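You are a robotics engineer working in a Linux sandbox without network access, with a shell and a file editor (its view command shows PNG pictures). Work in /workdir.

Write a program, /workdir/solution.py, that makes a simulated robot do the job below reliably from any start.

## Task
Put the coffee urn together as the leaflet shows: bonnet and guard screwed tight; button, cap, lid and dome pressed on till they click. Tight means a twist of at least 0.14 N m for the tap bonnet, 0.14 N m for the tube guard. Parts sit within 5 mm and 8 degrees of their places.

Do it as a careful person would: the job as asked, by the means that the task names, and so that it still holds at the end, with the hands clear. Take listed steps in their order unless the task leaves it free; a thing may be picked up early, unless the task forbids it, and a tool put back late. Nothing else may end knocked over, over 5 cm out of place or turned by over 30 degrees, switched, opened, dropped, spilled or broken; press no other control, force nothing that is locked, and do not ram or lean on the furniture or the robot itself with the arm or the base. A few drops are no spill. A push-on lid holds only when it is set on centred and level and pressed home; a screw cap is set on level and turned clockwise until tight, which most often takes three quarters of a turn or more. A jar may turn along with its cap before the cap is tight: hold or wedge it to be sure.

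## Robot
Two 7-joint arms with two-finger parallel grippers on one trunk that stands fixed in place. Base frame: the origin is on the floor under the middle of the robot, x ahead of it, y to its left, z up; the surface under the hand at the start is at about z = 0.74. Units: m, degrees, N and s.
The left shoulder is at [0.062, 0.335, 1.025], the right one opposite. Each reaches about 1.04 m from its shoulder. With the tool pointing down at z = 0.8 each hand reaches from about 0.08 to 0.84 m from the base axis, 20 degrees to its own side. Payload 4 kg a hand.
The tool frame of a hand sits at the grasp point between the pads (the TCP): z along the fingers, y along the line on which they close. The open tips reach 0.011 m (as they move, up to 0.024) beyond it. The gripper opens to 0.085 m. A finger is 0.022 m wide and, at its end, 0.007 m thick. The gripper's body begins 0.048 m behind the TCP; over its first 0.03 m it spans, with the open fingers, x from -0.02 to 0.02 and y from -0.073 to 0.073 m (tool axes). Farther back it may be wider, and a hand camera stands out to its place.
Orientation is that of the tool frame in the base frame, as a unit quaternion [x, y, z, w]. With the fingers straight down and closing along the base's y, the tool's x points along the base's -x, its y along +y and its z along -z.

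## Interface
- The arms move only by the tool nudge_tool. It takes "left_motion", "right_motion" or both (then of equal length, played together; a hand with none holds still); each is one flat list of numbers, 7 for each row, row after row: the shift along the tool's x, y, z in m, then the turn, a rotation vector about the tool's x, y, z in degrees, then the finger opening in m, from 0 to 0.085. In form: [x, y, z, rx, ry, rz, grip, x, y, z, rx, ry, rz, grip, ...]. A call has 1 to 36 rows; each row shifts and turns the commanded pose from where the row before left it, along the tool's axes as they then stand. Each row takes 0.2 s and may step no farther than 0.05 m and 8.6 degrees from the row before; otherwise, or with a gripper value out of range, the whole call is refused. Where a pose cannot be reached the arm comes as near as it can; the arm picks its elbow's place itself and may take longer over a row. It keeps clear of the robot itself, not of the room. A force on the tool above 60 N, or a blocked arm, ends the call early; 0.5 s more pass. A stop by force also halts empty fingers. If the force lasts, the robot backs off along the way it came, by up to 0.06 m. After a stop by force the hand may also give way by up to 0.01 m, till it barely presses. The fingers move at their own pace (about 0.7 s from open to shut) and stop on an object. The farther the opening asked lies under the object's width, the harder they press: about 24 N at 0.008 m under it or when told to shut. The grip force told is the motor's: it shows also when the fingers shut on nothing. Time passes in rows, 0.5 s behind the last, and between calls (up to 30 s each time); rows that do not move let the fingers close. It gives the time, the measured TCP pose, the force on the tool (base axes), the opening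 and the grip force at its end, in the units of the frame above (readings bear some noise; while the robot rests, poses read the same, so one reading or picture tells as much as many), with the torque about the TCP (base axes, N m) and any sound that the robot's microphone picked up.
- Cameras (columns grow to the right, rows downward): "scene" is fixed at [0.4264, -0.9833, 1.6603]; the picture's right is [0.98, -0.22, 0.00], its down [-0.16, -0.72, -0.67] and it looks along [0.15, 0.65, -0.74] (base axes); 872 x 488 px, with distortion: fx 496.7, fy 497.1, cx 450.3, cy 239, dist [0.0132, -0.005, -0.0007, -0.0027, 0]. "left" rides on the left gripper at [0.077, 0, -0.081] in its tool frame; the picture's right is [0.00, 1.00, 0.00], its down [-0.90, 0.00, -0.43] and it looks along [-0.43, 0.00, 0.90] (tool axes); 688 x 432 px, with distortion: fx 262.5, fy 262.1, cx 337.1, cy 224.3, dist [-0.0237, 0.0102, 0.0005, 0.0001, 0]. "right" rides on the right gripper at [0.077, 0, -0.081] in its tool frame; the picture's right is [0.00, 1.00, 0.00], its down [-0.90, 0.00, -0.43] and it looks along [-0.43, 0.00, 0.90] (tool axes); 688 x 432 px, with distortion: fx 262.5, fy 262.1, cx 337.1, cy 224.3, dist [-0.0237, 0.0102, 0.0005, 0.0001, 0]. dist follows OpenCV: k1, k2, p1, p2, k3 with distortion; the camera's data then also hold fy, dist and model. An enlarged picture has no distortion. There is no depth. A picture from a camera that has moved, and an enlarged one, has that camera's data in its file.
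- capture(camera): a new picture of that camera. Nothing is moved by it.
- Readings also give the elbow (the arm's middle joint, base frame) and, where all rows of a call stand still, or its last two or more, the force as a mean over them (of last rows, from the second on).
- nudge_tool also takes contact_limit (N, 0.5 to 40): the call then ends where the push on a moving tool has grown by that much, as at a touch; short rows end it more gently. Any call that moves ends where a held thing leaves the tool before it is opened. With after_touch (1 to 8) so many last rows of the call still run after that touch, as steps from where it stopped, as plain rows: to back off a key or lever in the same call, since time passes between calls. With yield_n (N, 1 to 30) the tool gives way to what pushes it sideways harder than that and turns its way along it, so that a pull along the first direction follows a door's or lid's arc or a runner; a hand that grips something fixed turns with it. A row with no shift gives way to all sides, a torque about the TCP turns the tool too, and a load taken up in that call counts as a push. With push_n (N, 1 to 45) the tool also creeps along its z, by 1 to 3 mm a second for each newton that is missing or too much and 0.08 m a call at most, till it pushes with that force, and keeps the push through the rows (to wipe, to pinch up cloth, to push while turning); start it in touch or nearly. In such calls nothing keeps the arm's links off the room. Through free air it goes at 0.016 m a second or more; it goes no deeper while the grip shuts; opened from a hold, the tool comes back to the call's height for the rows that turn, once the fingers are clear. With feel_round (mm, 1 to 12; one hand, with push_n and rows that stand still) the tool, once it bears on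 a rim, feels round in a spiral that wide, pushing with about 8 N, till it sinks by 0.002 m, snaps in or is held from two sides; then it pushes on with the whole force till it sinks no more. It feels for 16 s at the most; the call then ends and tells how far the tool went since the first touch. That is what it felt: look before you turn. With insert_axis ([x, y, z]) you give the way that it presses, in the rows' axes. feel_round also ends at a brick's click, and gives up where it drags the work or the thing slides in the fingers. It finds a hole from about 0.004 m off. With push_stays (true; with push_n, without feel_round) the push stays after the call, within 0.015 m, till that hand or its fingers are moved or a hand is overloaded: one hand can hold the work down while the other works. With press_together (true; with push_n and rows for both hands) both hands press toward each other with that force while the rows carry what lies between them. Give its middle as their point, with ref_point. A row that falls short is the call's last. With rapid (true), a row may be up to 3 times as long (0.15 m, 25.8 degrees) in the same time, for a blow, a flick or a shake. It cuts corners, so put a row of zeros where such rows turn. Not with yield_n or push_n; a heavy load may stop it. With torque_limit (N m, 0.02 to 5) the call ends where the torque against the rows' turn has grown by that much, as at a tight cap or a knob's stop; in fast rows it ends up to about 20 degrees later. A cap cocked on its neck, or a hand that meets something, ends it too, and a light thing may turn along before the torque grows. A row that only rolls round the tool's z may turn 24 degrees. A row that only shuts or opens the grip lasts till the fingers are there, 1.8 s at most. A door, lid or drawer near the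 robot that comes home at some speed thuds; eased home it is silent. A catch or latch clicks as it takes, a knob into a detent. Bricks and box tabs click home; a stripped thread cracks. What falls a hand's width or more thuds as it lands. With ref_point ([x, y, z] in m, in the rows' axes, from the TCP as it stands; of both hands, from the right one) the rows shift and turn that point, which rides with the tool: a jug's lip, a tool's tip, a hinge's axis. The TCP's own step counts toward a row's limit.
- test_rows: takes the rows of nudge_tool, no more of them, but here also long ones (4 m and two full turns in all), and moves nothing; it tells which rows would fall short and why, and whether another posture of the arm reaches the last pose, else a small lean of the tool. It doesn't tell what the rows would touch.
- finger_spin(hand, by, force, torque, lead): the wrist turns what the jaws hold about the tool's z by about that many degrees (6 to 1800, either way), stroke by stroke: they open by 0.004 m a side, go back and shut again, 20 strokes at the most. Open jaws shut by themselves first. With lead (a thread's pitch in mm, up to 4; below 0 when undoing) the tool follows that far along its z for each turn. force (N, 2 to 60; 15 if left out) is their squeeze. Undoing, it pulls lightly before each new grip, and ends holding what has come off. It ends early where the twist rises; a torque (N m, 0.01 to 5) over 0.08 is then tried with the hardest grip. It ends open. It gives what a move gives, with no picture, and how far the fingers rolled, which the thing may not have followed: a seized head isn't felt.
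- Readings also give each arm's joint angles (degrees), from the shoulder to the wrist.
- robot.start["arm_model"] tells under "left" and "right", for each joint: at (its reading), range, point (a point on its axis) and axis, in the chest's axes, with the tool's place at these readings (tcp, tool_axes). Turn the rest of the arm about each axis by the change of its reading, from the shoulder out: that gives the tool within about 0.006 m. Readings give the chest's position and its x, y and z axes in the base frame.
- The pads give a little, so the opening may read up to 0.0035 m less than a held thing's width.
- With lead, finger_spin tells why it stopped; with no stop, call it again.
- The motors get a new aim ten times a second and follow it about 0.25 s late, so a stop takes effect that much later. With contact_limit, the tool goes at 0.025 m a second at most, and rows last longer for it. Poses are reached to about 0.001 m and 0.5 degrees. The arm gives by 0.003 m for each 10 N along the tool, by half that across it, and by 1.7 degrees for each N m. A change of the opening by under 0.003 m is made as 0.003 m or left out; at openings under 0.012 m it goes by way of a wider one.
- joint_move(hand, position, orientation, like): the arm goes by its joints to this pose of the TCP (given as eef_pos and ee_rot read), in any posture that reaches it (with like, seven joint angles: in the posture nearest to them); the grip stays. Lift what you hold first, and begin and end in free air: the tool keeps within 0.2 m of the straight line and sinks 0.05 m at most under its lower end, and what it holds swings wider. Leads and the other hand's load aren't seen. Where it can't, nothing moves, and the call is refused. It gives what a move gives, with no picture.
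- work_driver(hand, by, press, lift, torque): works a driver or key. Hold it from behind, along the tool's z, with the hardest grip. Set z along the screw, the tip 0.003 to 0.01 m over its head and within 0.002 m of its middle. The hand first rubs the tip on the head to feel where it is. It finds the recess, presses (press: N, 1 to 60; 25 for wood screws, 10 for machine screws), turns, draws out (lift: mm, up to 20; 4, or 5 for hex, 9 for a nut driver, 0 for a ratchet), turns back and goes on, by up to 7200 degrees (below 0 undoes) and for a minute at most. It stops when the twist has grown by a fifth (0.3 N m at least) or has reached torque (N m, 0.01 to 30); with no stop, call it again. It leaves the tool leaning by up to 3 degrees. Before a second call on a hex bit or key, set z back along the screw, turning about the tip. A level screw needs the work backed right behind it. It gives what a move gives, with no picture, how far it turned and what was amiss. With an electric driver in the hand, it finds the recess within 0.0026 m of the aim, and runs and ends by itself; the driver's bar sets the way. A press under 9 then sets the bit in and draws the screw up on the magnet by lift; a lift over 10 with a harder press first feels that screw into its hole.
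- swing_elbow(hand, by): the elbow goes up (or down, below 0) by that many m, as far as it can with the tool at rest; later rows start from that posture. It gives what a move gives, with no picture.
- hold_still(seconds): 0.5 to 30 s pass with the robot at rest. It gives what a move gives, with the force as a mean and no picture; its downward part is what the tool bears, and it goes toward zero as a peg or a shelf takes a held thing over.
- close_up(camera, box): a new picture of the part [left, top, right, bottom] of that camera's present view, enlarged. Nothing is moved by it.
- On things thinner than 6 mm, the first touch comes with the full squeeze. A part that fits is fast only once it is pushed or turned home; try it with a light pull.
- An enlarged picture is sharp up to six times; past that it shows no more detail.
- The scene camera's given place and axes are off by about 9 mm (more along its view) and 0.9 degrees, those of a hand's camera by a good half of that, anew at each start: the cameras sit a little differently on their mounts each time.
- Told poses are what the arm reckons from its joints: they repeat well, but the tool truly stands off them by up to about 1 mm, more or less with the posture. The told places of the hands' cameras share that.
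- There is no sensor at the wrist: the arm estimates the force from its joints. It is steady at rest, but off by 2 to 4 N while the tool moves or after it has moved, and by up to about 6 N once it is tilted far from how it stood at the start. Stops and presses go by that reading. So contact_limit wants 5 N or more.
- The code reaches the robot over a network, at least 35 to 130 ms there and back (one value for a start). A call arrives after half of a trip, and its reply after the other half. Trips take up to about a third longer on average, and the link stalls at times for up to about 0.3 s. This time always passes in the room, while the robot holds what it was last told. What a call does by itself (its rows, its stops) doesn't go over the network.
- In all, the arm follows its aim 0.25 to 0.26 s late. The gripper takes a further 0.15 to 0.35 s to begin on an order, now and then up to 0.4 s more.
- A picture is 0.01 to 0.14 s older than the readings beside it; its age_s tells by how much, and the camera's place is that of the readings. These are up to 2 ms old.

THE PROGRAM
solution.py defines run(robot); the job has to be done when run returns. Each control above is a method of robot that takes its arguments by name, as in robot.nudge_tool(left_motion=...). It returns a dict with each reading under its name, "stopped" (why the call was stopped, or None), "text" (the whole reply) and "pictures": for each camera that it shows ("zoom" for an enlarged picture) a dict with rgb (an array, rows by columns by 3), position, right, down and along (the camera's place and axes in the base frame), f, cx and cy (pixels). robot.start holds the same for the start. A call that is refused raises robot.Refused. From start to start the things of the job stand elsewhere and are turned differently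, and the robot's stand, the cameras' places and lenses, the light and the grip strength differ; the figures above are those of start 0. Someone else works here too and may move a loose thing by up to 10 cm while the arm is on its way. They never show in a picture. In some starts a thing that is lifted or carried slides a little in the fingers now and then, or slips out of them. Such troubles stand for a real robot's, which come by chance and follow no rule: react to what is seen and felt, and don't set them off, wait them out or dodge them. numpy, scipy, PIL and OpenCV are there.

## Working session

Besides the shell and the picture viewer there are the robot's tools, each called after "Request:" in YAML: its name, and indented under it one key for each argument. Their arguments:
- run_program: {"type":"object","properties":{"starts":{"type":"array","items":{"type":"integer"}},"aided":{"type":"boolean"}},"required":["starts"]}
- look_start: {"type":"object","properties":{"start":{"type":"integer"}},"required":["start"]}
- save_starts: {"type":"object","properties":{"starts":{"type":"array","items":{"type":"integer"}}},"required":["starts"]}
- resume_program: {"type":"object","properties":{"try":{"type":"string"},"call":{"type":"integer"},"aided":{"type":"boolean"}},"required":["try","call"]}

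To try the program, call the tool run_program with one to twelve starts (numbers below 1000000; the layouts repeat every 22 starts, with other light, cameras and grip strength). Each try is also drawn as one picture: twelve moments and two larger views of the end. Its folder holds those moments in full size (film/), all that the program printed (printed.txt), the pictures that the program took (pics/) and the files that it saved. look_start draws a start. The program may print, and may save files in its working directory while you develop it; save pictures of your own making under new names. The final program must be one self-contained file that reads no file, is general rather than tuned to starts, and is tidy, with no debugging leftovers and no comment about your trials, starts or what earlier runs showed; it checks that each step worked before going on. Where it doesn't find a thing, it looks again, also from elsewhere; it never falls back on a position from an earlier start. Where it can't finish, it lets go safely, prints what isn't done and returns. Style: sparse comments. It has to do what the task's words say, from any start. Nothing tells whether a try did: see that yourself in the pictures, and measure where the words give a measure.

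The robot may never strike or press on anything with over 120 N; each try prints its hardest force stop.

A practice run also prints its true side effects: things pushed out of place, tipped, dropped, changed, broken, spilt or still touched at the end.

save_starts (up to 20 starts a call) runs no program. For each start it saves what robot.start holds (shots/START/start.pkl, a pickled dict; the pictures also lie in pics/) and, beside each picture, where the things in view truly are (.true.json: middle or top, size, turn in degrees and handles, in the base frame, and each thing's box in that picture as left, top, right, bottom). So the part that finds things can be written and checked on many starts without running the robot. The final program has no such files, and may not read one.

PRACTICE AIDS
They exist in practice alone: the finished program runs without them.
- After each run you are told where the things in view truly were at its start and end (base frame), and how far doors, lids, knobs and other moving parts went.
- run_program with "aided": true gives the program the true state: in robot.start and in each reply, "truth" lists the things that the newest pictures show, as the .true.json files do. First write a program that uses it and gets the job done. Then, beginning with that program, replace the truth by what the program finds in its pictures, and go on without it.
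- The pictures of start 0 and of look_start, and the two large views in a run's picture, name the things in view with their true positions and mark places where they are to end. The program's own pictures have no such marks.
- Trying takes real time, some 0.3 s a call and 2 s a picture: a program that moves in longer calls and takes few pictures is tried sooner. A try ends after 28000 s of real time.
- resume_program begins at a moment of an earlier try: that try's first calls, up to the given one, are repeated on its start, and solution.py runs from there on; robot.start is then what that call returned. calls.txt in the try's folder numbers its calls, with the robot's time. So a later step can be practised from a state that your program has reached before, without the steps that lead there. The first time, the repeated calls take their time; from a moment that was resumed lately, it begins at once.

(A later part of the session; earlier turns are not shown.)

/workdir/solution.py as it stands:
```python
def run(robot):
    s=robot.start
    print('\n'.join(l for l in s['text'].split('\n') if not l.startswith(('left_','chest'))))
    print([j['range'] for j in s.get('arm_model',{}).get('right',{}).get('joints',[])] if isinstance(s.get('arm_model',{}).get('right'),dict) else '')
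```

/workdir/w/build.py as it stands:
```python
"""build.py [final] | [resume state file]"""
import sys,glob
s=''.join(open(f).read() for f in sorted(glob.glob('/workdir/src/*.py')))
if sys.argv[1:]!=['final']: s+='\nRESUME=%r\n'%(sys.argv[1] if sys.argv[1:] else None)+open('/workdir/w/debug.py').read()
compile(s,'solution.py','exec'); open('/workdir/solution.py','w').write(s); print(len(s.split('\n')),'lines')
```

```bash
cd /workdir; cat src/a_geometry.py; cat src/e_plan.py
```

```text
"""Puts the coffee urn together in the leaflet's order, guided by the two hand cameras.

A hand pose is [x, y, z, yaw, tilt]: yaw is the bearing of the hand's camera side, and a
positive tilt leans the fingers toward that side. Profiles and heights over the table are in mm.
"""
import re
from contextlib import suppress
from functools import cached_property, lru_cache
from itertools import product

import cv2
import numpy as np
from scipy.sparse.csgraph import dijkstra
from scipy.spatial.transform import Rotation

MM = 0.001
TABLE = 0.74
UP = np.array([0.0, 0.0, 1.0])
GAP = 3 * MM
FINGERTIP = 0.0235
UPPER_ARM, FOREARM, WRIST = 0.4208, 0.3143, 0.3095


class Setback(Exception):
    """A step went wrong in a way that a fresh attempt may mend."""


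class Cramped(Setback):
    """A part lies where the hands cannot get at it properly."""


# ---------------------------------------------------------------- geometry

def norm(v):
    return np.sqrt((v * v).sum(-1))


def unit(v):
    return v / np.maximum(norm(v), 1e-12)[..., None]


def wrap(degrees):
    return (degrees + 180) % 360 - 180


def heading(degrees):
    a = np.radians(degrees)
    return np.stack([np.cos(a), np.sin(a), 0 * a], -1)


def bearing(v):
    return np.degrees(np.arctan2(v[..., 1], v[..., 0]))


def turn(vector):
    return cv2.Rodrigues(np.asarray(vector, float))[0]


def leaning(yaw, lean):
    """The unit vector that leans from the vertical toward a bearing."""
    return heading(yaw) * np.sin(np.radians(lean)) + UP * np.cos(np.radians(lean))


def axes_along(axis):
    return turn(heading(bearing(axis) + 90) * np.arccos(np.clip(axis[2], -1, 1)))


def frames(poses):
    """The tool's axes, as columns, for hand poses."""
    ahead, tilt = heading(poses[..., 3]), np.radians(poses[..., 4:])
    x, z = ahead * np.cos(tilt) + UP * np.sin(tilt), ahead * np.sin(tilt) - UP * np.cos(tilt)
    return np.stack([x, np.cross(z, x), z], -1)


def shifted(pose, by):
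    return pose + np.r_[by, 0, 0]


def swung(pose, pivot, shift, degrees):
    """The pose after a turn about the vertical through a pivot, and a shift."""
    return np.r_[pivot + shift + turn(UP * np.radians(degrees)) @ (pose[:3] - pivot), pose[3] + degrees, pose[4]]


def pinching(points, poses, floor):
    """The poses, moved to where they have these points between their pads, but stay above the floor."""
    along = frames(poses)[..., 2]
    tips = points + along * 0.014
    tips[..., 2] = np.maximum(tips[..., 2], floor + 0.003 + 0.011 * norm(along[..., :2]))
    return np.concatenate([tips - along * FINGERTIP, poses[..., 3:]], -1)


def between(a, b, step, angle):
    """Evenly spaced poses after a, up to b."""
    count = int(max(norm(b[:3] - a[:3]) / step, norm(b[3:] - a[3:]) / angle)) + 1
    return a + (b - a) * (np.arange(count)[:, None] + 1) / count


def grid(*ranges):
    return np.stack(np.meshgrid(*ranges, indexing='ij'), -1).reshape(-1, len(ranges))


class Shape:
    """A solid of revolution; its (radius, height) profile runs with the material on its left."""
    CELL, PAD = 0.0005, 0.04

    def __init__(self, profile, colour='steel'):
        self.profile, self.colour = np.array(profile, float) * MM, colour
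        self.radius, self.height = self.profile.max(0)
        self.sides = np.diff(self.profile, axis=0)
        self.normals = unit(self.sides)[:, ::-1] * [1, -1]
        size = np.int32(np.array([self.height + 2 * self.PAD, self.radius + self.PAD]) / self.CELL)
        outside = np.ones(size, np.uint8)
        cv2.fillPoly(outside, [np.int32(np.round((self.profile + [0, self.PAD]) / self.CELL))], 0)
        self.field = cv2.distanceTransform(outside, cv2.DIST_L2, 5) * self.CELL

    def distance(self, points):
        rows = np.clip((points[..., 2] + self.PAD) / self.CELL + 0.5, 0, self.field.shape[0] - 1)
        columns = np.minimum(norm(points[..., :2]) / self.CELL + 0.5, self.field.shape[1] - 1)
        return self.field[rows.astype(int), columns.astype(int)]

    def surface(self, count):
        """Points spread evenly over the outer faces, with their normals."""
        share = (np.arange(12) + 0.5) / 12
        spots = (self.profile[:-1, None] + self.sides[:, None] * share[:, None]).reshape(-1, 2)
        outer = (self.normals[:, 0] > -0.5) | (self.profile[1:, 0] > 0.03)
        area = np.cumsum(spots[:, 0] * np.repeat(norm(self.sides) * outer, 12))
        chosen = np.searchsorted(area, (np.arange(count) + 0.5) / count * area[-1])
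        out, normals = heading(np.arange(count) * 137.508), self.normals[chosen // 12]
        return out * spots[chosen, :1] + UP * spots[chosen, 1:], out * normals[:, :1] + UP * normals[:, 1:]

    def halo(self, gap):
        """Points just outside the convex hull, with their normals."""
        normals = np.array([leaning(a + 11 * (b % 2), b) for a, b in grid(range(0, 360, 22), range(15, 180, 25))])
        reach = np.c_[norm(normals[:, :2]), normals[:, 2]] @ self.profile.T
        corner = self.profile[(reach + np.random.default_rng(0).uniform(0, 3 * MM, reach.shape)).argmax(1)]
        return heading(bearing(normals)) * corner[:, :1] + UP * corner[:, 1:] + normals * gap, normals

    def hides(self, points, eye):
        """Whether the solid lies between each point and the eye."""
        ray = unit(eye - points)
        rise = np.where(np.abs(ray[:, 2:]) < 1e-3, 1e-3, ray[:, 2:])
        (r, z), (dr, dz) = self.profile[:-1].T, self.sides.T
        t, dt = (z - points[:, 2:]) / rise, dz / rise
        x, y = points[:, :1] + t * ray[:, :1], points[:, 1:2] + t * ray[:, 1:2]
        dx, dy = dt * ray[:, :1], dt * ray[:, 1:2]
        a, b, c = dx * dx + dy * dy - dr * dr + 1e-18, x * dx + y * dy - r * dr, x * x + y * y - r * r
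        square = b * b - a * c
        hit = False
        for sign in (-1, 1):
            u = (sign * np.sqrt(np.maximum(square, 0)) - b) / a
            hit = hit | ((square > 0) & (u >= 0) & (u <= 1) & (t + u * dt > 0))
        return hit.any(1)

    def outline(self, eye, step):
        """Points and tangents of the creases and silhouettes that the eye sees."""
        found = []
        for (r, z), below, above in zip(self.profile[1:-1], self.normals, self.normals[1:]):
            out = heading(np.linspace(0, 360, int(np.clip(2 * np.pi * r / step, 12, 160)), endpoint=False))
            points = out * r + UP * z
            first, second = (((eye - points) * (out * n[0] + UP * n[1])).sum(1) > 0 for n in (below, above))
            keep = first != second if below @ above > 0.8 else first | second
            n = unit(below + above)
            found.append(np.c_[points, -out[:, 1], out[:, 0], out[:, 2], out * n[0] + UP * n[1]][keep])
        for (r, z), side, n in zip(self.profile, self.sides, self.normals):
            graze = (r * n[0] - (eye[2] - z) * n[1]) / (norm(eye[:2]) * n[0] + 1e-12)
            count = int(norm(np.cross([side[0], 0, side[1]], unit(np.array([norm(eye[:2]), 0, eye[2] - z])))) / step)
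            if n[0] > 0.2 and abs(graze) < 1 and count:
                share = (np.arange(count)[:, None] + 0.5) / count
                for out in heading(bearing(eye) + np.degrees(np.arccos(graze)) * np.array([-1, 1])):
                    along = out * side[0] + UP * side[1]
                    found.append(np.c_[out * r + UP * z + share * along,
                                       np.tile(np.r_[unit(along), out * n[0] + UP * n[1]], (count, 1))])
        found = np.vstack(found)
        found = found[~self.hides(found[:, :3] + found[:, 6:] * 1e-4, eye)]
        return found[:, :3], found[:, 3:6]

    def rest(self, lean):
        """The height of the base over the table when the axis leans by this much."""
        lean = np.radians(lean)
        return (self.profile[:, 0] * np.sin(lean) - self.profile[:, 1] * np.cos(lean)).max()


class Thing:
    def __init__(self, shape, base=None, axis=UP):
        self.shape, self.base, self.axis = shape, base, axis

    @property
    def centre(self):
        return self.base + self.axis * self.shape.height / 2

    @property
    def extent(self):
        return np.hypot(self.shape.radius, self.shape.height / 2)

    @property
    def lean(self):
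        return np.degrees(np.arccos(np.clip(self.axis[2], -1, 1)))

    @property
    def lies(self):
        return 45 < self.lean < 135

    @property
    def floor(self):
        return self.base[2] - self.shape.rest(self.lean)

    def turned(self, pivot, spin, shift=0.0):
        return Thing(self.shape, pivot + shift + turn(spin) @ (self.base - pivot), turn(spin) @ self.axis)

    def local(self, points):
        return (points - self.base) @ axes_along(self.axis)

    def distance(self, points):
        return self.shape.distance(self.local(points))

    def hides(self, points, eye):
        return self.shape.hides(self.local(points), self.local(eye))

    def hull(self):
        return self.base + self.shape.halo(0)[0] @ axes_along(self.axis).T

    def outline(self, eye, step):
        points, tangents = self.shape.outline(self.local(eye), step)
        axes = axes_along(self.axis)
        return self.base + points @ axes.T, tangents @ axes.T

    def copy(self):
        return Thing(self.shape, self.base.copy(), self.axis.copy())


def stance(thing, yaws):
    """How far the thing's axis leans toward each bearing."""
    return np.degrees(np.arctan2(heading(yaws) @ thing.axis, thing.axis[2]))


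def resting(shape, spot, yaw, lean):
    axis = leaning(yaw, lean)
    return Thing(shape, spot - axis * [1, 1, 0] * shape.height / 2 + UP * shape.rest(lean), axis)


class Leaflet:
    """A card that leans back from its foot; ahead points from the foot to behind it."""
    WIDTH, DEPTH, HEIGHT, SLOPE = 0.42, 0.195, 0.265, 0.577

    def __init__(self, foot, yaw):
        self.foot, self.axes = foot, turn(UP * np.radians(yaw))
        self.centre, self.extent = foot + self.axes @ [self.DEPTH / 2, 0, 0.05], 0.25

    def distance(self, points):
        ahead, side, up = np.moveaxis((points - self.foot) @ self.axes, -1, 0)
        front = (up * self.SLOPE - ahead) / np.hypot(1, self.SLOPE)
        return np.maximum.reduce([front, np.abs(side) - self.WIDTH / 2, ahead - self.DEPTH, up - self.HEIGHT])

    def hull(self):
        section = [(0, 0), (self.DEPTH, 0), (self.HEIGHT * self.SLOPE, self.HEIGHT)]
        corners = np.array([(a, side * self.WIDTH / 2, up) for a, up in section for side in (-1, 1)])
        return self.foot + (corners + np.sign(corners - [0.16, 0, 0]) * [0.012, 0.025, 0.012]) @ self.axes.T


def hand_boxes(opening):
    """The gripper as boxes (low corner, high corner) in the tool frame."""
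    inner = opening / 2 / MM
    back = np.interp(opening, [0.03, 0.05, 0.085], [0, 2, 12.5])
    wide = np.interp(opening, [0.03, 0.085], [65, 73])
    finger = [(11, inner, inner + 8, 17 - back, 23.5 - back), (11, inner, inner + 13, -15 - back, 17 - back),
              (14, inner, inner + 22, -27 - back, -15 - back)]
    for near, far in ((-27, -38), (-38, -49), (-49, -62)):
        finger.append((19, inner, min(wide, np.interp(-far + 2 * back, [25, 70], [inner + 22, wide])), far, near))
    boxes = [((-x, min(s * a, s * b), low), (x, max(s * a, s * b), high))
             for x, a, b, low, high in finger for s in (-1, 1)]
    boxes += [((-20, -30, -62), (20, 30, -48)), ((-22, -wide, -100), (22, wide, -62)),
              ((-38, -38, -140), (38, 38, -85)), ((38, -16, -115), (98, 16, -80)),
              ((-54, -18, -118), (-38, 18, -80)), ((-46, -46, -170), (80, 46, -140)),
              ((-44, -44, -360), (44, 44, -170))]
    return np.array(boxes) * MM


@lru_cache(None)
def hand_points(opening):
    points = []
    for low, high in hand_boxes(opening):
        step = np.interp(-high[2], [0.02, 0.06, 0.17], [0.008, 0.016, 0.035])
        box = grid(*(np.linspace(a, b, int((b - a) / step) + 2) for a, b in zip(low, high)))
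        points.append(box[(np.isclose(box, low) | np.isclose(box, high)).any(1)])
    return np.vstack(points)


# ---------------------------------------------------------------- planning

class Bench:
    """What is known of the table and the things on it, and the moves that this leaves open."""

    def __init__(self, robot):
        self.arms, self.parts = [Arm(robot, 'left'), Arm(robot, 'right')], parts_list()
        self.area = np.array([0.3, 1.0, -0.7, 0.48])
        self.foot = self.yaw = self.leaflet = self.holder = None
        self.mounts, self.trim = {name: Thing(shape, UP * TABLE) for name, shape in MOUNTS.items()}, []
        self.random = np.random.default_rng(1)

    def site(self, name, height=TABLE):
        return np.r_[(self.foot + heading(self.yaw) * SITES[name])[:2], height]

    def berth(self, part, height):
        return Thing(part.shape, self.site(part.site, height))

    def set_urn(self, foot, yaw):
        self.foot, self.yaw = np.r_[foot[:2], TABLE], yaw
        ahead = heading(yaw)
        self.mounts = {name: Thing(shape, self.site(name)) for name, shape in MOUNTS.items()}
        self.trim = [Thing(PIPE, self.foot + ahead * 0.07 + UP * 0.087, ahead),
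                     *(Thing(HANDLE, self.foot + heading(yaw + side) * 0.08) for side in (-90, 90))]
        for part in self.parts:
            if part.fitted:
                part.base, part.axis = self.site(part.site, part.base[2]), UP

    def stack(self, site):
        return [self.mounts[site]] + [part for part in self.parts if part.fitted and part.site == site]

    def solids(self, *without):
        things = [*self.mounts.values(), *self.trim] if self.foot is not None else []
        things += [self.holder] * (self.holder is not None) + [part for part in self.parts if part.base is not None]
        return [thing for thing in things if not any(thing is other for other in without)]

    def inset(self, points):
        """How far inside the table's edges each point lies."""
        x, y = points[..., 0], points[..., 1]
        return np.minimum.reduce([x - self.area[0], self.area[1] - x, y - self.area[2], self.area[3] - y])

    def clearance(self, arm, poses, opening, load=None, without=None, caution=1.0):
        """For each pose, the gap that the hand and its load keep to everything else."""
        own = hand_points(round(float(opening), 3))
        margin = np.interp(-own[:, 2], [0, 0.06, 0.17], [0, 0.005, 0.015]) * caution
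        if load:
            skin = load.base + load.shape.surface(200)[0] @ axes_along(load.axis).T
            own, margin = np.vstack([own, skin]), np.r_[margin, np.zeros(len(skin))]
        points = (np.float32(poses[:, None, :3]) + np.float32(own) @ np.float32(frames(poses)).mT).reshape(-1, 3)
        x, y, z = points.T.copy()
        gaps = np.minimum.reduce([0.6 * (z - TABLE), self.area[1] - x, self.area[3] - y])
        other = self.arms[arm is self.arms[0]]
        for thing in filter(None, [*self.solids(without), self.leaflet,
                                   Thing(PARKED_HAND, other.park[:3] - UP * 0.03)]):
            (cx, cy, cz), reach = thing.centre.tolist(), float(thing.extent) + 0.04
            near = np.flatnonzero((np.abs(x - cx) < reach) & (np.abs(y - cy) < reach) & (z < cz + reach))
            gaps[near] = np.minimum(gaps[near], thing.distance(points[near]))
        return np.minimum((gaps.reshape(len(poses), len(own)) - margin).min(1), 0.04)

    def headroom(self, arm, poses):
        """The clearance in transit, which also keeps a load over the table and off the open urn."""
        gaps = self.clearance(arm, poses, max(arm.opening, arm.width), arm.load)
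        if arm.load:
            centres = poses[:, :3] + frames(poses) @ arm.load.centre
            gaps = np.minimum(gaps, self.inset(centres) + 0.02)
            if arm.part.site != 'well':
                gaps = np.minimum(gaps, norm((centres - self.foot)[:, :2]) - 0.07)
        return gaps

    def route(self, arm, goal):
        """Waypoints to the goal: the shortest free way through a random map of poses."""
        ends = np.array([arm.pose, goal])
        room, strain = self.headroom(arm, ends), max(1, arm.strain(ends).max() + 0.1)

        def free(poses):
            away = norm(poses[:, None, :3] - ends[:, :3])
            need = np.minimum((room - 0.0015 - 0.2 * np.abs(room) + 0.2 * np.maximum(away - 0.02, 0)).min(1), 0.023)
            return (arm.strain(poses) < strain) & (self.headroom(arm, poses) > need)

        if free(between(*ends, 0.012, 5)).all():
            return [goal]
        for count in (200, 600):
            nodes = ends[0] + self.random.uniform(0, 1, (count, 1)) * (ends[1] - ends[0])
            nodes += self.random.normal(0, 1, nodes.shape) * [0.09, 0.09, 0, 30, 12] * (count / 200) ** 0.4
            nodes[:, 2] = self.random.uniform(TABLE + 0.1, TABLE + 0.42, count)
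            nodes = np.vstack([*(shifted(ends, UP * h) for h in (0.03, 0.06, 0.1, 0.16, 0.24)), nodes])
            nodes = np.vstack([ends, nodes[(np.abs(nodes[:, 4]) < 65) & free(nodes)]])
            apart = nodes[:, None] - nodes
            lengths, checked = np.hypot(norm(apart[..., :3]), norm(apart[..., 3:]) / 250) + 0.02, set()
            for _ in range(count * 2):
                total, before = dijkstra(lengths, indices=1, return_predecessors=True)
                if np.isinf(total[0]):
                    break
                path = [0]
                while path[-1] != 1:
                    path.append(before[path[-1]])
                for a, b in set(zip(path, path[1:])) - checked:
                    if not free(between(nodes[a], nodes[b], 0.012, 5)).all():
                        lengths[a, b] = lengths[b, a] = 0
                        break
                    checked.add((a, b))
                else:
                    return nodes[path[1:]]
        raise Setback(f'the {arm.side} hand finds no free way')

    def descents(self, arm, poses, rise, opening, **options):
        """The cost of coming down on each pose from this far above; infinite where that fails."""
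        rise = np.broadcast_to(rise, len(poses))[:, None] * [0, 0, 1, 0, 0]
        strain = np.maximum(arm.strain(poses), arm.strain(poses + rise))
        gaps = np.where((strain < 1) & (poses[:, 4] > -52) & (poses[:, 4] < 64), 0.04, 0)
        for share in (0, 0.3, 0.65, 1):
            ok = gaps > 1.2 * MM
            gaps[ok] = np.minimum(gaps[ok], self.clearance(arm, (poses + rise * share)[ok], opening, **options))
        twist = poses[:, 3] - bearing(poses[:, :3] - arm.shoulder)
        cost = (np.where(poses[:, 4] > 0, poses[:, 4] / 35, poses[:, 4] / 25) ** 2 + (twist / 170) ** 2
                + 1.5 * np.maximum(strain, 0) ** 2 + 2 * np.exp(-gaps / 0.004)
                + (np.maximum(-arm.sign * poses[:, 1] - 0.05, 0) / 0.12) ** 2)
        return np.where(gaps > 1.2 * MM, cost, np.inf)

    def grasps(self, arm, part, thing, rise=None):
        """For each pitch of the part in the hand, the best (cost, pose) to grip it in the thing's place."""
        poses = grid([0], [0], [0], arm.bearings(thing), np.arange(-50, 61, 10))
        pitches = wrap(poses[:, 4] + np.round(stance(thing, poses[:, 3]), -1))
        poses = part.gripping(thing, poses)
        rise = self.hover_height(thing, poses) if rise is None else rise
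        costs = self.descents(arm, poses, rise, part.width + 0.012, without=part) + 3 * (np.abs(pitches) > 90)
        costs += self.random.uniform(0, 0.4 * max(part.setbacks - 1, 0), len(costs))  # vary what keeps failing
        order = np.argsort(-costs)
        return {int(pitches[i]): (costs[i], poses[i]) for i in order if np.isfinite(costs[i])}

    def odd_grasp(self, part):
        """The best (arm, pose, opening) to grip the part at any angle and place, with thin margins; or None."""
        best = np.inf, None
        for arm, spare in product(self.arms, (0.010, 0.018)):
            yaws, tilts, shares = self.random.uniform([-150, -50, 0.15], [150, 60, 0.85], (1200, 3)).T
            poses = np.c_[np.zeros((len(yaws), 3)), bearing(part.centre - arm.shoulder) + yaws, tilts]
            poses = pinching(part.base + np.outer(shares, part.axis) * part.shape.height, poses, part.floor)
            costs = self.descents(arm, poses, self.hover_height(part, poses), part.width + spare, caution=0.35)
            costs += 2 * np.abs(shares - 0.5) + np.abs(frames(poses)[..., 1] @ part.axis)
            best = min(best, (costs.min(), (arm, poses[costs.argmin()], part.width + spare)), key=lambda o: o[0])
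        return best[1]

    def shove(self, part):
        """The best (arm, first pose, last pose) for shut fingers to push the part into the open; or None."""
        best, ranges = (np.inf, None), ([-150, -50, 0, 0.015], [150, 60, 360, part.extent + 0.03])
        for arm in self.arms * 5:
            yaws, tilts, ways, run_ups = self.random.uniform(*ranges, (2000, 4)).T
            poses = np.c_[np.zeros((len(yaws), 3)), bearing(part.centre - arm.shoulder) + yaws, tilts]
            ways = np.c_[heading(ways), 0 * poses[:, :2]]
            poses = pinching(part.centre * [1, 1, 0] - frames(poses)[..., 2] * 0.014, poses, TABLE)
            starts, rise = poses - ways * run_ups[:, None], self.hover_height(part, poses)
            ok = np.isfinite(self.descents(arm, starts, rise, 0, caution=0.35))
            for reach in np.arange(-0.005, 0.04, 0.01):
                ends, pushed = (poses + ways * reach)[ok], part.hull() + ways[ok, None, :3] * (reach + 0.015)
                room = np.min([thing.distance(pushed) for thing in (*self.solids(part), self.leaflet)], (0, 2))
                room = np.minimum(room, self.inset(pushed).min(1) - 0.03)
                costs = self.descents(arm, ends, rise[ok], 0, without=part, caution=0.35) - 300 * (room + reach)
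                costs[room < MM] = np.inf
                if costs.min(initial=np.inf) < best[0]:
                    best = costs.min(), (arm, starts[ok][costs.argmin()], ends[costs.argmin()])
                ok[ok] = np.isfinite(costs)
        return best[1]

    @staticmethod
    def hover_height(thing, poses):
        tips = poses[..., 2] - FINGERTIP * np.cos(np.radians(poses[..., 4]))
        return np.maximum(thing.hull()[:, 2].max() + 0.025 - tips, 0.04)

    def free_spots(self, part):
        """Places on the table, handy for the arms, with room for the part."""
        cells = grid(np.arange(*self.area[:2], 0.02), np.arange(*self.area[2:], 0.02), [TABLE + 0.01])
        room = self.inset(cells) - 0.02
        for thing in self.solids(part):
            room = np.minimum(room, norm((cells - thing.centre)[:, :2]) - thing.shape.radius
                              - thing.lies * thing.shape.height / 2)
        room = np.minimum(room, self.leaflet.distance(cells)) - max(part.shape.radius, part.shape.height / 3)
        spans = np.array([norm((cells - arm.shoulder)[:, :2]) for arm in self.arms])
        merit = np.minimum(room, 0.06) * 4 - np.abs(spans - 0.48).min(0) - 0.2 * spans.max(0)
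        merit[room < 0.015] = -np.inf
        found = []
        while len(found) < 5 and np.isfinite(merit.max()):
            found.append(cells[merit.argmax()] - UP * 0.01)
            merit[norm(cells - found[-1]) < 0.1] = -np.inf
        return found

    def rests(self, part, lying):
        """Ways for the part to stand, or also to lie, at the free spots."""
        poses = [(0, 0)] * part.stands + list(product(range(0, 360, 45), part.leans[1:2])) * bool(lying)
        return [resting(part.shape, spot, *pose) for spot in self.free_spots(part) for pose in poses]

    def plan(self, part):
        """The first carry of the cheapest way to the urn: arm, grip pose, the place to set down and its pose."""
        places = [part, self.berth(part, part.release)]
        rises = [None, part.clear + 0.015 - part.release]
        options = []
        for relay in (False, True):
            places += self.rests(part, part.lean > 45) if relay else []
            options += [{(arm, pitch): option for arm in self.arms
                         for pitch, option in self.grasps(arm, part, place, (rises + [None])[min(i, 2)]).items()}
                        for i, place in enumerate(places) if i >= len(options)]
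            costs, carries = np.zeros((len(places),) * 2), {}
            for (i, here), (j, there) in product(enumerate(options), repeat=2):
                common = [key for key in here if key in there]
                if common and i != j:
                    key = carries[i, j] = min(common, key=lambda k: here[k][0] + there[k][0])
                    costs[i, j] = 2 + here[key][0] + there[key][0] * (1.5 + there[key][0] if j == 1 else 1)
            total, before = dijkstra(costs.T, indices=1, return_predecessors=True)
            if total[0] < (np.inf if relay else 6):
                stop, key = before[0], carries[0, before[0]]
                return key[0], options[0][key][1], places[stop] if stop > 1 else None, options[stop][key][1]
        raise Cramped(f'no hand can bring the {part.name} to the urn')

    def lay_by(self, arm):
        """The easiest place on the table for the load as it is held, and the pose for it."""
        options = []
        for place in self.rests(arm.part, True):
            poses = arm.placing(place, arm.bearings(place))
            costs = self.descents(arm, poses, 0.04, arm.part.width + 0.010) + 3 * place.lies
            options.append((costs.min(), place, poses[costs.argmin()]))
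        cost, place, pose = min(options, key=lambda option: option[0], default=(np.inf, None, None))
        if np.isinf(cost):
            raise Setback(f'there is no room to put the {arm.part.name} down')
        return place, pose

    def approach(self, arm, yaw):
        """The best pose, near this yaw, for the load to hang over its site."""
        part, twists = arm.part, np.arange(-90, 91, 7.5)
        poses, rise = arm.placing(self.berth(part, part.release), yaw + twists), part.clear + 0.015 - part.release
        costs = self.descents(arm, poses, rise, part.width + 0.010) + np.abs(twists) / 400
        if np.isinf(costs.min()):
            raise Setback(f'the hand has no room to fit the {part.name}')
        return shifted(poses[costs.argmin()], UP * rise)

    def lowest(self, arm, part, yaw):
        """How low the load can be brought at its site with room left for the hand."""
        for height in np.arange(part.seat, part.release, 0.004):
            pose = arm.placing(self.berth(part, height), yaw)
            if self.clearance(arm, pose, part.width + 0.010)[0] > GAP:
                return height
        return part.release

    def sweep(self, part, start, end, tilt):
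        """Poses that grip a part on its thread, from one yaw to another."""
        yaws = np.linspace(start, end, int(abs(end - start) / 7.51) + 2)
        return part.gripping(self.berth(part, part.seat + GAP), grid([0], [0], [0], yaws, [tilt]))

    def stroke(self, part):
        """The arm, first yaw, last yaw and tilt of the best clockwise stroke for screwing a part."""
        best = 0, None
        for arm, tilt in product(self.arms, range(0, 50, 5)):
            azimuth = bearing(self.site(part.site) - arm.shoulder)
            poses = self.sweep(part, azimuth + 142.5, azimuth - 142.5, tilt)
            costs = self.descents(arm, poses, 0.03, part.width + 0.012, without=part)
            for run in np.split(np.arange(len(poses)), np.flatnonzero(np.isinf(costs))):
                run = run[np.isfinite(costs[run])]
                if len(run) > 26:
                    run = run[np.convolve(costs[run], np.ones(26), 'valid').argmin():][:26]
                merit = len(run) / (1 + costs[run].mean()) if len(run) > 4 else 0
                if merit > best[0]:
                    best = merit, (arm, *poses[run[[0, -1]], 3], tilt)
        if not best[0]:
            raise Setback(f'no hand has room to turn the {part.name}')
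        return best[1]

    def leeway(self):
        """The shortest of the strokes that the screwed parts allow."""
        try:
            return min(start - end for _, start, end, _ in (self.stroke(p) for p in self.parts if p.finish == 'screw'))
        except Setback:
            return 0

    def handier_place(self):
        """A small shift and turn of the urn that leaves more room for screwing."""
        foot, yaw, best = self.foot, self.yaw, (self.leeway(), None)
        loose = np.vstack([thing.hull() for thing in self.solids(*self.mounts.values(), *self.trim)])
        for arm, pull, swing in product(self.arms, (0.015, 0.03), (0, -10, 10, -20, 20)):
            pull = unit((arm.shoulder - foot) * [1, 1, 0]) * pull
            self.set_urn(foot + pull, yaw + swing)
            if min(mount.distance(loose).min() for mount in self.mounts.values()) > 0.012:
                merit = min(self.leeway(), 90) - norm(pull) * 300 - abs(swing) / 2
                best = max(best, (merit, (pull, swing)), key=lambda option: option[0])
        self.set_urn(foot, yaw)
        if best[1] is None:
            raise Setback('there is no handier place for the urn')
        return best[1]

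    def viewpoint(self, arm, things, poses, costs):
        """Of the poses, the free one that shows most of the things for its cost."""
        free = (arm.strain(poses) < 1) & (self.headroom(arm, poses) > 0.006)
        best, others = (-np.inf, None), self.solids(*things)
        for index in np.flatnonzero(free)[np.argsort(costs[free])]:
            if 1 - costs[index] > best[0]:
                load = [arm.carried(poses[index])] if arm.load else []
                share = arm.prospect(poses[index]).outline(things, others + load, 3)[2]
                best = max(best, (share - costs[index], poses[index]), key=lambda option: option[0])
        if best[1] is None:
            raise Setback(f'the {arm.side} hand finds no place to look from')
        return best[1]
```

```bash
cd /workdir; cat src/f_job.py
```

```text
# ---------------------------------------------------------------- the job

LOOKOUTS = {'left': [(0.50, 0.08, 1.06, -90, 0), (0.62, 0.02, 1.08, -30, 28), (0.66, 0.25, 1.08, -10, 28),
                     (0.50, 0.25, 1.06, 90, 0)],
            'right': [(0.50, -0.55, 1.06, -90, 0), (0.66, -0.50, 1.08, 0, 28), (0.66, -0.20, 1.08, 15, 28),
                      (0.50, -0.28, 1.06, 90, 0)]}
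THREAD_PITCH, THREAD_LENGTH = 1.5 * MM, 3 * 360
TIGHT = 0.2  # N m, with a margin for the coarse torque reading


class Job(Bench):
    urn_lost, least_stroke = False, 60

    # ------------------------------------------------------------ moving

    def drive(self, arm, goal):
        arm.untangle()
        arm.reaim()
        if self.clearance(arm, arm.pose[None], arm.width, arm.load, caution=0)[0] < MM:
            arm.rise(0.03, 0.005)
        for waypoint in self.route(arm, goal):
            for stage in between(arm.aim, waypoint, 0.4, 50):
                arrived = arm.go(stage, 0.025 if arm.load else 0.04) and norm(stage[:3] - arm.position) < 0.012
                self.check_grip(arm)
                arm.lift_elbow()
                arm.reaim()
                if not arrived:
                    raise Setback(f'the {arm.side} hand was held up on its way')

    def travel(self, arm, goal):
        other = self.arms[arm is self.arms[0]]
        if norm(other.position - other.park[:3]) > 0.02:
            self.drive(other, other.park)
        self.drive(arm, goal)

    def go_look(self, arm, things, pose):
        """Brings the camera to where it sees the things, near this pose if it can."""
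        back, side, up = grid([0, 0.015, 0.03, 0.05, 0.08, 0.11], [0, -0.03, 0.03], [0, 0.02, 0.05]).T
        shifts = np.outer(side, heading(pose[3] + 90)) - np.outer(back, heading(pose[3])) + np.outer(up, UP)
        near = pose + np.c_[shifts, np.zeros((len(shifts), 2))]
        far = arm.vantages(things[-1].centre, pose[3] + np.arange(-240, 241, 30), 0.22)
        costs = np.r_[4 * norm(shifts) + 2 * np.abs(side), 0.75 + np.abs(far[:, 3] - pose[3]) / 2000]
        self.travel(arm, self.viewpoint(arm, things, np.vstack([near, far]), costs))

    @staticmethod
    def check_grip(arm):
        if arm.load and not arm.holding:
            arm.part.lose(arm.carried().centre, fallen=True)
            arm.load = None
            arm.grip(arm.part.width + 0.010)
            raise Setback(f'the {arm.part.name} slipped out of the fingers')

    # ------------------------------------------------------------ finding

    def look_round(self, vary=True):
        views = [arm.photograph() for arm in self.arms]
        for arm in self.arms:
            for pose in LOOKOUTS[arm.side]:
                with suppress(Setback):
                    self.travel(arm, pose + vary * self.random.uniform(-1, 1, 5) * [0.04, 0.04, 0, 20, 0])
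                    views.append(arm.photograph())
        return views

    def spot_urn(self, views):
        foot = find_urn(views, self.area, 'steel' if len(self.stack('well')) > 3 else 'black')
        self.set_urn(foot, tap_bearing(views, foot, {site: self.stack(site)[-1] for site in ('socket', 'tap')}))
        self.urn_lost = False

    def spot(self, part, views, area, slack=0.0015):
        """Takes the part to be where the views show it best, if they do."""
        part.base, known = None, [*self.solids(part, self.holder), self.leaflet]
        top = self.area + [0, -0.05, 0.012, -0.012]
        guesses = scan(views, part, np.clip(area, top[[0, 0, 2, 2]], top[[1, 1, 3, 3]]), slack, known)
        if not guesses or guesses[0][0] < 0.035 * 0.8 ** len(part.missed_at[1:]):
            return False
        part.base, part.axis = guesses[0][1].base, guesses[0][1].axis
        if not part.stands and not part.lies:
            foot = np.r_[part.base[:2], TABLE]
            if self.holder is None or holder_match(views, foot) > 0.1:
                self.holder = Thing(HOLDER, foot)
            else:
                part.base = foot
        elif self.holder and norm((part.centre - self.holder.base)[:2]) < 0.027:
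            part.base = part.base + UP * HOLDER.height
        return True

    def mask(self, views):
        large = [thing for thing in self.solids() if thing.shape.radius > 0.05]
        for view, thing in product(views, filter(None, [*large, self.leaflet])):
            view.cover(thing.hull())

    def survey(self):
        views = self.look_round(vary=self.foot is not None)
        self.area, self.leaflet = find_table(views), None
        self.spot_urn(views)
        self.mask(views)
        self.leaflet = find_leaflet(views, self.area)
        parts = {part.name: part for part in self.parts}
        for names, slack in ((('spreader', 'lid', 'basket', 'button', 'dome', 'cap'), 0.007),
                             (('sleeve', 'bonnet', 'sight tube', 'stem', 'guard', 'plunger'), 0.0015)):
            self.mask(views)
            for part in map(parts.get, names):
                self.spot(part, views, self.area, slack)
            calibrate(self.arms, views, [part for part in self.parts if part.base is not None and part.lean < 45])

    def look_near(self, place):
        arm, target = min(self.arms, key=lambda arm: norm(place - arm.shoulder)), np.r_[place[:2], TABLE]
        views, azimuth = [], bearing(place - arm.shoulder)
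        for twist in (-70, 0, 70):
            poses = arm.vantages(target, azimuth + twist + np.array([0, -20, 20]), 0.36)
            with suppress(Setback):
                self.travel(arm, self.viewpoint(arm, [Thing(HOLDER, target)], poses, np.abs(poses[:, 4] - 20) / 100))
                views.append(arm.photograph())
        return views

    def search(self, part):
        """Looks for a part on its site or round it, where it was last seen, and then all over the table."""
        site = self.site(part.site)
        if part.missed_at and norm((part.missed_at[-1] - site)[:2]) < 0.07:
            arm = min(self.arms, key=lambda arm: norm(arm.position - site))
            need = 0.56 if part.name in ('plunger', 'dome') else 0.43  # these two resemble their empty fittings
            seen = self.inspect(arm, part, np.arange(part.seat, part.meet + GAP, 0.004), need)
            if seen and seen.base[2] > part.seat - 0.0025:
                part.fitted, part.fallen = part.finish == 'set' and seen.base[2] < part.seat + 0.005, False
                part.base, part.axis = np.r_[site[:2], part.seat] if part.fitted else seen.base, UP
                return
        near = [np.repeat(part.missed_at[-1][:2], 2) + [-0.16, 0.16] * 2] if len(part.missed_at) % 2 else []
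        for area in [*near, self.area]:
            views = self.look_round() if area is self.area else self.look_near(part.missed_at[-1])
            self.mask(views)
            for part.fallen in sorted({part.fallen, True}) if views else ():
                if self.spot(part, views, area):
                    return
        raise Setback(f'the {part.name} is not to be seen')

    def locate(self, arm, part):
        """Measures the place of a loose part from close by."""
        reach = 0.011 + part.shape.radius / 3
        view, others = arm.photograph([part], reach + 0.01), self.solids(part)
        spot, freedom, fits = np.r_[part.centre[:2], part.floor], play(0.005, 0.0008, 0.004 / part.extent), []
        for lean in part.leans:
            twists = np.arange(-90, 90 if part.reversible else 270, 0.13 / part.extent) if lean % 180 else [0]
            guesses = [resting(part.shape, spot, bearing(part.axis) + twist, lean) for twist in twists]
            fits.append(best_fit(view, guesses, freedom, others, reach))
        seen, quality = max(fits, key=lambda result: support(view, *result, others))
        if support(view, seen, quality, others) < 2:
            part.lose(part.centre)
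            raise Setback(f'the {part.name} is not where it was')
        part.base, part.axis = np.r_[seen.base[:2], spot[2] + part.shape.rest(seen.lean)], seen.axis

    def sight(self, arm, site):
        """Measures where a site of the urn is."""
        stack, load = self.stack(site), [arm.carried()] if arm.load else []
        view = arm.photograph(stack, 0.015)
        moved, quality = fit(view, stack, play(0.004, 0.0015), self.solids(*stack) + load, 0.012)
        if quality < 0.25:
            self.urn_lost = True
            raise Setback('the urn is not where it was')
        place = moved[0].base
        yaw = self.yaw + wrap(bearing(place - self.foot) - self.yaw) if SITES[site] else self.yaw
        self.set_urn(place - heading(yaw) * SITES[site], yaw)

    def measure_load(self, arm):
        """Measures how the load sits between the pads, where it may have slid or pivoted."""
        (x, y, z), held, others = arm.axes.T, arm.carried(), self.solids()
        freedom = [np.r_[x * 1.5 * MM, 0, 0, 0], np.r_[y * 0.8 * MM, 0, 0, 0], np.r_[z * MM, 0, 0, 0],
                   np.r_[0, 0, 0, y * 0.04], np.r_[0, 0, 0, x * 0.006]]
        view, pivot = arm.photograph([held], 0.012), arm.position + z * (FINGERTIP - 0.008)
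        sways = (0, -0.02, 0.02, -0.04, 0.04) if held.shape.height > 0.06 else (0,)
        seen, quality = best_fit(view, [held.turned(pivot, y * sway) for sway in sways], freedom, others, 0.004, pivot)
        pitches = np.arange(-0.5, 0.51, 0.05) if quality < 0.45 else [0]
        guesses = [held.turned(pivot, y * pitch, -UP * slide * MM) for pitch, slide in grid(pitches, range(-2, 9, 2))]
        slid, better = best_fit(view, guesses, freedom, others, 0.006, pivot)
        if support(view, slid, better - 0.06, others) > support(view, seen, quality, others):
            seen, quality = slid, better
        if quality < 0.25:
            raise Setback(f'the {arm.part.name} has shifted in the fingers')
        arm.hold(seen)

    def inspect(self, arm, part, heights, need=0.3):
        """Looks at the part's site, from up to three sides, for the part near one of these heights."""
        berths, pose = [self.berth(part, height) for height in heights], shifted(arm.pose, UP * 0.005)
        for twist in (0, 50, -50):
            with suppress(Setback):
                self.go_look(arm, berths[:1], pose + [0, 0, 0.02 * abs(twist) / 50, twist, 0])
                view = arm.photograph(berths, 0.015)
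                seen, quality = best_fit(view, berths, play(0.002, 0.002), self.solids(part), 0.005)
                if quality > need and norm((seen.base - berths[0].base)[:2]) < 0.005:
                    return seen
        return None

    # ------------------------------------------------------------ handling

    def pick(self, part):
        """Takes the part up; returns the arm, and the place and pose where it is to go next."""
        for _ in range(4):
            arm, pose, place, aim = self.plan(part)
            arm.opening, before = part.width + 0.012, part.copy()
            self.go_look(arm, [part], shifted(pose, UP * self.hover_height(part, pose)))
            self.locate(arm, part)
            if norm(part.base - before.base) < 0.008 and part.axis @ before.axis > 0.97:
                pose[3] += wrap(bearing(part.axis) - bearing(before.axis)) * part.lies
                pose = part.gripping(part, pose)
                height = self.hover_height(part, pose)
                if np.isfinite(self.descents(arm, pose[None], height, arm.opening, without=part)[0]):
                    break
        else:
            raise Cramped(f'no grip on the {part.name} is free')
        self.seize(arm, part, pose, height)
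        self.take_up(arm, part, height)
        arm.load.base[1] = arm.load.axis[1] = 0
        return arm, place, aim

    def seize(self, arm, part, pose, height, squarely=True):
        opening = arm.opening
        self.travel(arm, shifted(pose, UP * height))
        arm.settle(shifted(pose, UP * height), 0.6 * MM)
        if not arm.sink(height, 0.005):
            arm.rise(pose[2] + height - arm.position[2])
            raise Setback(f'the fingers met something above the {part.name}')
        arm.settle(pose, 0.8 * MM)
        arm.grip((part.width - 0.009) * squarely)
        if not arm.holding or squarely and abs(arm.width - part.width) > 0.005:
            arm.grip(opening)
            arm.rise(height)
            raise Setback(f'the fingers missed the {part.name}')

    def take_up(self, arm, part, height):
        arm.hold(part)
        arm.part, part.base, part.fallen, part.missed_at = part, None, False, []
        arm.rise(height)
        self.check_grip(arm)

    def make_room(self, wanted):
        """Moves a part that is hard to get at, or else the tallest one beside it, out into the open."""
        nook = wanted.centre
        near = [part for part in self.parts if part.base is not None and not part.fitted
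                and (part.stands or part.lies) and norm(part.centre - nook) < 0.15]
        for part in sorted(near, key=lambda part: (part is not wanted, -part.centre[2])):
            if grasp := self.odd_grasp(part):
                break
        else:
            return self.rake(wanted)
        (arm, pose, arm.opening), before = grasp, part.centre
        height = self.hover_height(part, pose)
        self.go_look(arm, [part], shifted(pose, UP * height))
        self.locate(arm, part)
        pose = shifted(pose, (part.centre - before) * [1, 1, 0])
        goals = np.array([swung(pose, part.centre, (spot - part.centre) * [1, 1, 0], degrees)
                          for spot in self.free_spots(part) if norm(spot - nook) > 0.155 - 0.095 * (part is wanted)
                          for degrees in range(-90, 91, 30)]).reshape(-1, 5)
        costs = self.descents(arm, goals, height, arm.opening, without=part)
        if norm(part.centre - before) > 0.008 or not np.isfinite(costs).any():
            raise Setback(f'the {part.name} cannot be moved as planned')
        self.seize(arm, part, pose, height, squarely=False)
        self.take_up(arm, part, height)
        self.travel(arm, shifted(goals[costs.argmin()], UP * 0.03))
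        self.touch_down(arm, arm.carried(goals[costs.argmin()]))
        part.fallen = True

    def rake(self, part):
        """Pushes a part that no grip reaches out of its nook."""
        shove = self.shove(part)
        if shove is None:
            part.lose(part.centre)
            raise Setback(f'no hand can get at the {part.name}')
        arm, start, end = shove
        height = self.hover_height(part, start)
        arm.grip(0)
        self.travel(arm, shifted(start, UP * height))
        if arm.sink(height, 0.005):
            arm.go(end, 0.005, contact_limit=8)
            arm.go(arm.aim + (start - end) * 0.1)
        arm.rise(start[2] + height - arm.position[2])
        part.missed_at = []
        part.lose(part.centre + unit(end - start)[:3] * 0.03, fallen=True)

    def haul_urn(self):
        """Drags the urn by its tap to where the hands have room for screwing."""
        self.least_stroke = 1
        pull, swing = self.handier_place()
        options = [(*option, arm) for arm in self.arms
                   for option in self.grasps(arm, TAP_GRIP, self.mounts['tap']).values()]
        if not options:
            raise Setback('the tap is out of reach')
        _, pose, arm = min(options, key=lambda option: option[0])
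        arm.opening = TAP_GRIP.width + 0.012
        self.go_look(arm, self.stack('tap'), shifted(pose, UP * 0.045))
        self.sight(arm, 'tap')
        self.seize(arm, TAP_GRIP, TAP_GRIP.gripping(self.mounts['tap'], pose), 0.04)
        arm.follow(np.array([swung(arm.aim, self.foot, pull * share, swing * share) for share in np.arange(25) / 24]))
        arm.grip(TAP_GRIP.width + 0.012)
        arm.rise(0.045)
        self.set_urn(self.foot + pull, self.yaw + swing)
        self.urn_lost = True

    def let_go(self, arm):
        part, held = arm.part, arm.carried()
        arm.grip(arm.width + 0.0105)
        arm.load = None
        tips = arm.position[2] - FINGERTIP
        arm.rise(max(self.hover_height(held, arm.pose), part.fitted * (part.clear + 0.02 - tips)))

    def touch_down(self, arm, place):
        """Lowers the load the last three centimetres to its place on the table."""
        arm.sink(0.024, 0.005)
        arm.sink(0.015, 0.0015)
        arm.rise(1.2 * MM)
        self.check_grip(arm)
        arm.part.base, arm.part.axis = np.r_[arm.carried().base[:2], place.base[2]], place.axis
        self.let_go(arm)

    def set_down(self, arm, place, aim):
        """Puts the load on the table."""
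        self.travel(arm, shifted(arm.placing(place, aim[3])[0], UP * 0.035))
        with suppress(Setback):
            self.measure_load(arm)
        arm.settle(shifted(arm.placing(place, aim[3])[0], UP * 0.03), MM)
        self.touch_down(arm, place)

    def insert(self, arm, part, yaw):
        """Lowers the load into its fitting, feeling round for the way in where it meets a rim."""
        for radius, slide in np.array([(0.7, 0), (1.3, 2), (2, 4), (3, 4)]) * MM:
            over = self.approach(arm, yaw)
            self.go_look(arm, self.stack(part.site), over)
            self.measure_load(arm)
            self.sight(arm, part.site)
            over = self.approach(arm, over[3])
            self.travel(arm, over)
            yaw, height, bottom = over[3], part.clear + GAP, self.lowest(arm, part, over[3])
            offsets = [np.zeros(3)] * 2 + list(heading(yaw + np.array([0, 180, 60, 240, 120, 300])) * radius)
            while offsets:
                arm.settle(shifted(arm.placing(self.berth(part, height), yaw)[0], offsets[0]))
                early = height > part.meet + 2 * GAP
                goal = part.meet + GAP if early else bottom - GAP * (bottom == part.seat)
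                free = arm.sink(height - goal, 0.004 if early else 0.0015)
                self.check_grip(arm)
                height = arm.carried().base[2]
                if height < min(part.entered + slide, part.meet - 1.5 * MM):
                    return
                if not free:
                    offsets.pop(0)
                    height += GAP
                    arm.rise(GAP)
            arm.rise(over[2] - arm.position[2], 0.005)
        raise Setback(f'the {part.name} does not go in')

    def press(self, arm, part):
        """Presses till it clicks; out on the pipe also inward, or the urn would tip."""
        inward = -heading(self.yaw) * 0.7 * max(SITES[part.site] - 0.06, 0) / (part.seat - TABLE)
        while not arm.clicked:
            if arm.force[2] > 42 or arm.carried().base[2] < part.seat - 0.005:
                raise Setback(f'the {part.name} does not click')
            arm.go(shifted(arm.aim, (inward - UP) * 1.2 * MM))

    def twist(self, arm, part, start, end, tilt, torque=0.4):
        """Swings the open fingers to one yaw, grips, and turns to the other or this torque; tells how far it got."""
        poses = self.sweep(part, arm.aim[3], start, tilt)
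        arm.follow(poses[1:])
        arm.settle(poses[-1], MM)
        arm.grip(part.width - 0.009)
        if not arm.holding:
            raise Setback(f'the fingers missed the {part.name}')
        poses = self.sweep(part, start, end, tilt)[1:]
        poses[:, 2] -= THREAD_PITCH * (start - poses[:, 3]) / 360 + 0.7 * MM
        arm.follow(poses, torque_limit=torque)
        arm.grip(part.width + 0.010)
        return start - arm.aim[3]

    def tighten(self, part):
        """Runs the part down its thread in long strokes, and makes it tight in short ones.

        Fingers that slip on a tight part drag the urn, least of all when they close across the pipe.
        """
        arm, start, end, tilt = self.stroke(part)
        arm.opening = part.width + 0.012
        self.go_look(arm, self.stack(part.site), shifted(self.sweep(part, start, end, tilt)[0], UP * 0.04))
        self.sight(arm, part.site)
        above = shifted(self.sweep(part, start, end, tilt)[0], UP * 0.03)
        self.travel(arm, above)
        arm.settle(above)
        try:
            if not arm.sink(0.03, 0.005):
                raise Setback(f'the fingers met something above the {part.name}')
            stalls = 0
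            while part.thread > 35 and stalls < 3:
                gain = self.twist(arm, part, start, max(end, start - part.thread + 30), tilt)
                part.thread, stalls = part.thread - gain, (stalls + 1) * (gain < 25)
                part.base[2] = part.seat + THREAD_PITCH * part.thread / 360
            yaws = np.linspace(start - 15, end + 15, 40)
            across = yaws[np.abs(heading(yaws) @ heading(self.yaw)).argmax()]
            for _ in range(3):
                self.twist(arm, part, across + 15, across - 15, tilt)
            if all(self.twist(arm, part, across + 15, across - 15, tilt, TIGHT) > 25 for _ in range(8)):
                raise Setback(f'the {part.name} does not come tight')
        finally:
            arm.grip(part.width + 0.010)
            arm.rise(above[2] - arm.position[2])
        self.go_look(arm, self.stack(part.site), arm.pose)
        self.sight(arm, part.site)
        seen = self.inspect(arm, part, [part.seat])
        if seen is None or seen.base[2] > part.seat + 0.0045:
            part.thread = 360
            raise Setback(f'the {part.name} is not seen to be screwed down')
        part.base[2] = part.seat

    def attach(self, arm, part, yaw):
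        """Fits the load, lets it go and looks whether it sits."""
        arm.clicked = False
        self.insert(arm, part, yaw)
        if part.finish == 'press':
            self.press(arm, part)
        height = arm.carried().base[2] if part.finish == 'screw' else part.seat
        part.base, part.axis, part.fitted, part.thread = self.site(part.site, height), UP, True, THREAD_LENGTH
        self.let_go(arm)
        seen = self.inspect(arm, part, [height])
        if seen is None:
            part.lose(part.centre, fallen=True)
            raise Setback(f'the {part.name} is not to be seen in its place')
        if seen.base[2] > height + 0.005:
            part.base, part.fitted = seen.base, False
            raise Setback(f'the {part.name} sits too high')

    def lift_clear(self, part):
        """Draws a hand, and any load, up out of the part's site."""
        for arm in self.arms:
            low = arm.carried().base if arm.load else arm.position + arm.axes[:, 2] * FINGERTIP - UP * part.hold
            if norm((low - self.site(part.site))[:2]) < 0.015:
                arm.go(shifted(arm.pose, UP * max(0, part.clear + 0.015 - low[2])), 0.005)

    def advance(self, part):
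        """Takes the next step that the part needs."""
        arm = next((arm for arm in self.arms if arm.load), None)
        if self.urn_lost:
            self.spot_urn(self.look_round())
        elif arm and (arm.part is not part or part.stands and part.setbacks % 2 == 0):
            self.set_down(arm, *self.lay_by(arm))
        elif arm:
            self.attach(arm, part, arm.pose[3])
        elif part.base is None:
            self.search(part)
        elif len(self.stack('tap')) == 1 and self.leeway() < self.least_stroke:
            self.haul_urn()
        elif not part.fitted:
            try:
                arm, place, aim = self.pick(part)
            except Cramped:
                return self.make_room(part)
            if place:
                self.set_down(arm, place, aim)
            else:
                self.attach(arm, part, aim[3])
        else:
            if part.finish == 'screw':
                self.tighten(part)
            part.done = True

    def install(self, part):
        for _ in range(30):
            try:
                self.advance(part)
            except Setback as setback:
                print(f'Trying again: {setback}.')
                part.setbacks += 1
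                self.lift_clear(part)
            if part.done:
                return
            if part.setbacks > 11:
                break
        raise Setback(f'the {part.name} could not be fitted')

    def prepare(self):
        for _ in range(3):
            try:
                return self.survey()
            except Setback as setback:
                print(f'Looking again: {setback}.')
        raise Setback('the things on the table could not be made out')

    def withdraw(self):
        for arm in self.arms:
            if arm.load:
                with suppress(Setback):
                    self.set_down(arm, *self.lay_by(arm))
            if arm.load:
                with suppress(Setback):
                    arm.sink(0.4, 0.005)
                    self.let_go(arm)
        for arm in self.arms:
            with suppress(Setback):
                self.drive(arm, arm.park)


def run(robot):
    job = Job(robot)
    try:
        job.prepare()
        for part in job.parts:
            job.install(part)
    except (Setback, robot.Refused) as setback:
        print(f'Stopping: {setback}.')
    job.withdraw()
    undone = [part.name for part in job.parts if not part.done]
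    print(f'Not done: {", ".join(undone)}.' if undone else 'The urn is together.')
```

```bash
cd /workdir; python3 w/build.py final; cmp solution.py w/final_v2.py; ls runs/047_start117; sed -n 195,235p runs/047_start117/calls.txt | cut -c1-220; cat runs/047_start117/printed.txt
```

```text
1768 lines
calls.txt
film
film.png
pics
printed.txt
solution.py
195 331.5 s swing_elbow
196 331.5 s close_up
197 334.5 s nudge_tool
198 335.5 s nudge_tool
199 337.9 s nudge_tool
200 339.5 s nudge_tool
201 340.9 s nudge_tool
202 342.0 s nudge_tool
203 343.2 s nudge_tool
204 345.2 s nudge_tool
205 347.2 s nudge_tool
206 347.3 s close_up
207 348.7 s nudge_tool
208 350.2 s nudge_tool
209 350.3 s close_up
210 351.7 s nudge_tool
211 353.6 s swing_elbow
212 355.1 s nudge_tool
213 357.0 s swing_elbow
214 358.6 s nudge_tool
215 360.6 s swing_elbow
216 360.7 s close_up
217 366.4 s nudge_tool
218 368.3 s nudge_tool
219 369.6 s swing_elbow
220 369.7 s close_up
221 372.6 s nudge_tool
222 373.6 s nudge_tool
223 374.6 s nudge_tool
224 377.0 s nudge_tool
225 378.9 s nudge_tool
226 381.0 s nudge_tool
227 383.7 s nudge_tool
228 385.0 s swing_elbow
229 387.7 s nudge_tool
230 388.6 s swing_elbow
231 389.4 s nudge_tool
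232 390.3 s swing_elbow
233 391.2 s nudge_tool
234 392.1 s swing_elbow
235 393.1 s nudge_tool
Trying again: the guard slipped out of the fingers.
Trying again: the guard slipped out of the fingers.
Trying again: the right hand was held up on its way.
Trying again: the right hand was held up on its way.
Trying again: the right hand was held up on its way.
Trying again: the right hand was held up on its way.
Trying again: the right hand was held up on its way.
Trying again: the right hand was held up on its way.
Trying again: the right hand was held up on its way.
Trying again: the right hand was held up on its way.
Trying again: the right hand was held up on its way.
Trying again: the right hand was held up on its way.
Stopping: the guard could not be fitted.
Not done: guard, cap, stem, sleeve, basket, spreader, lid, dome.
```

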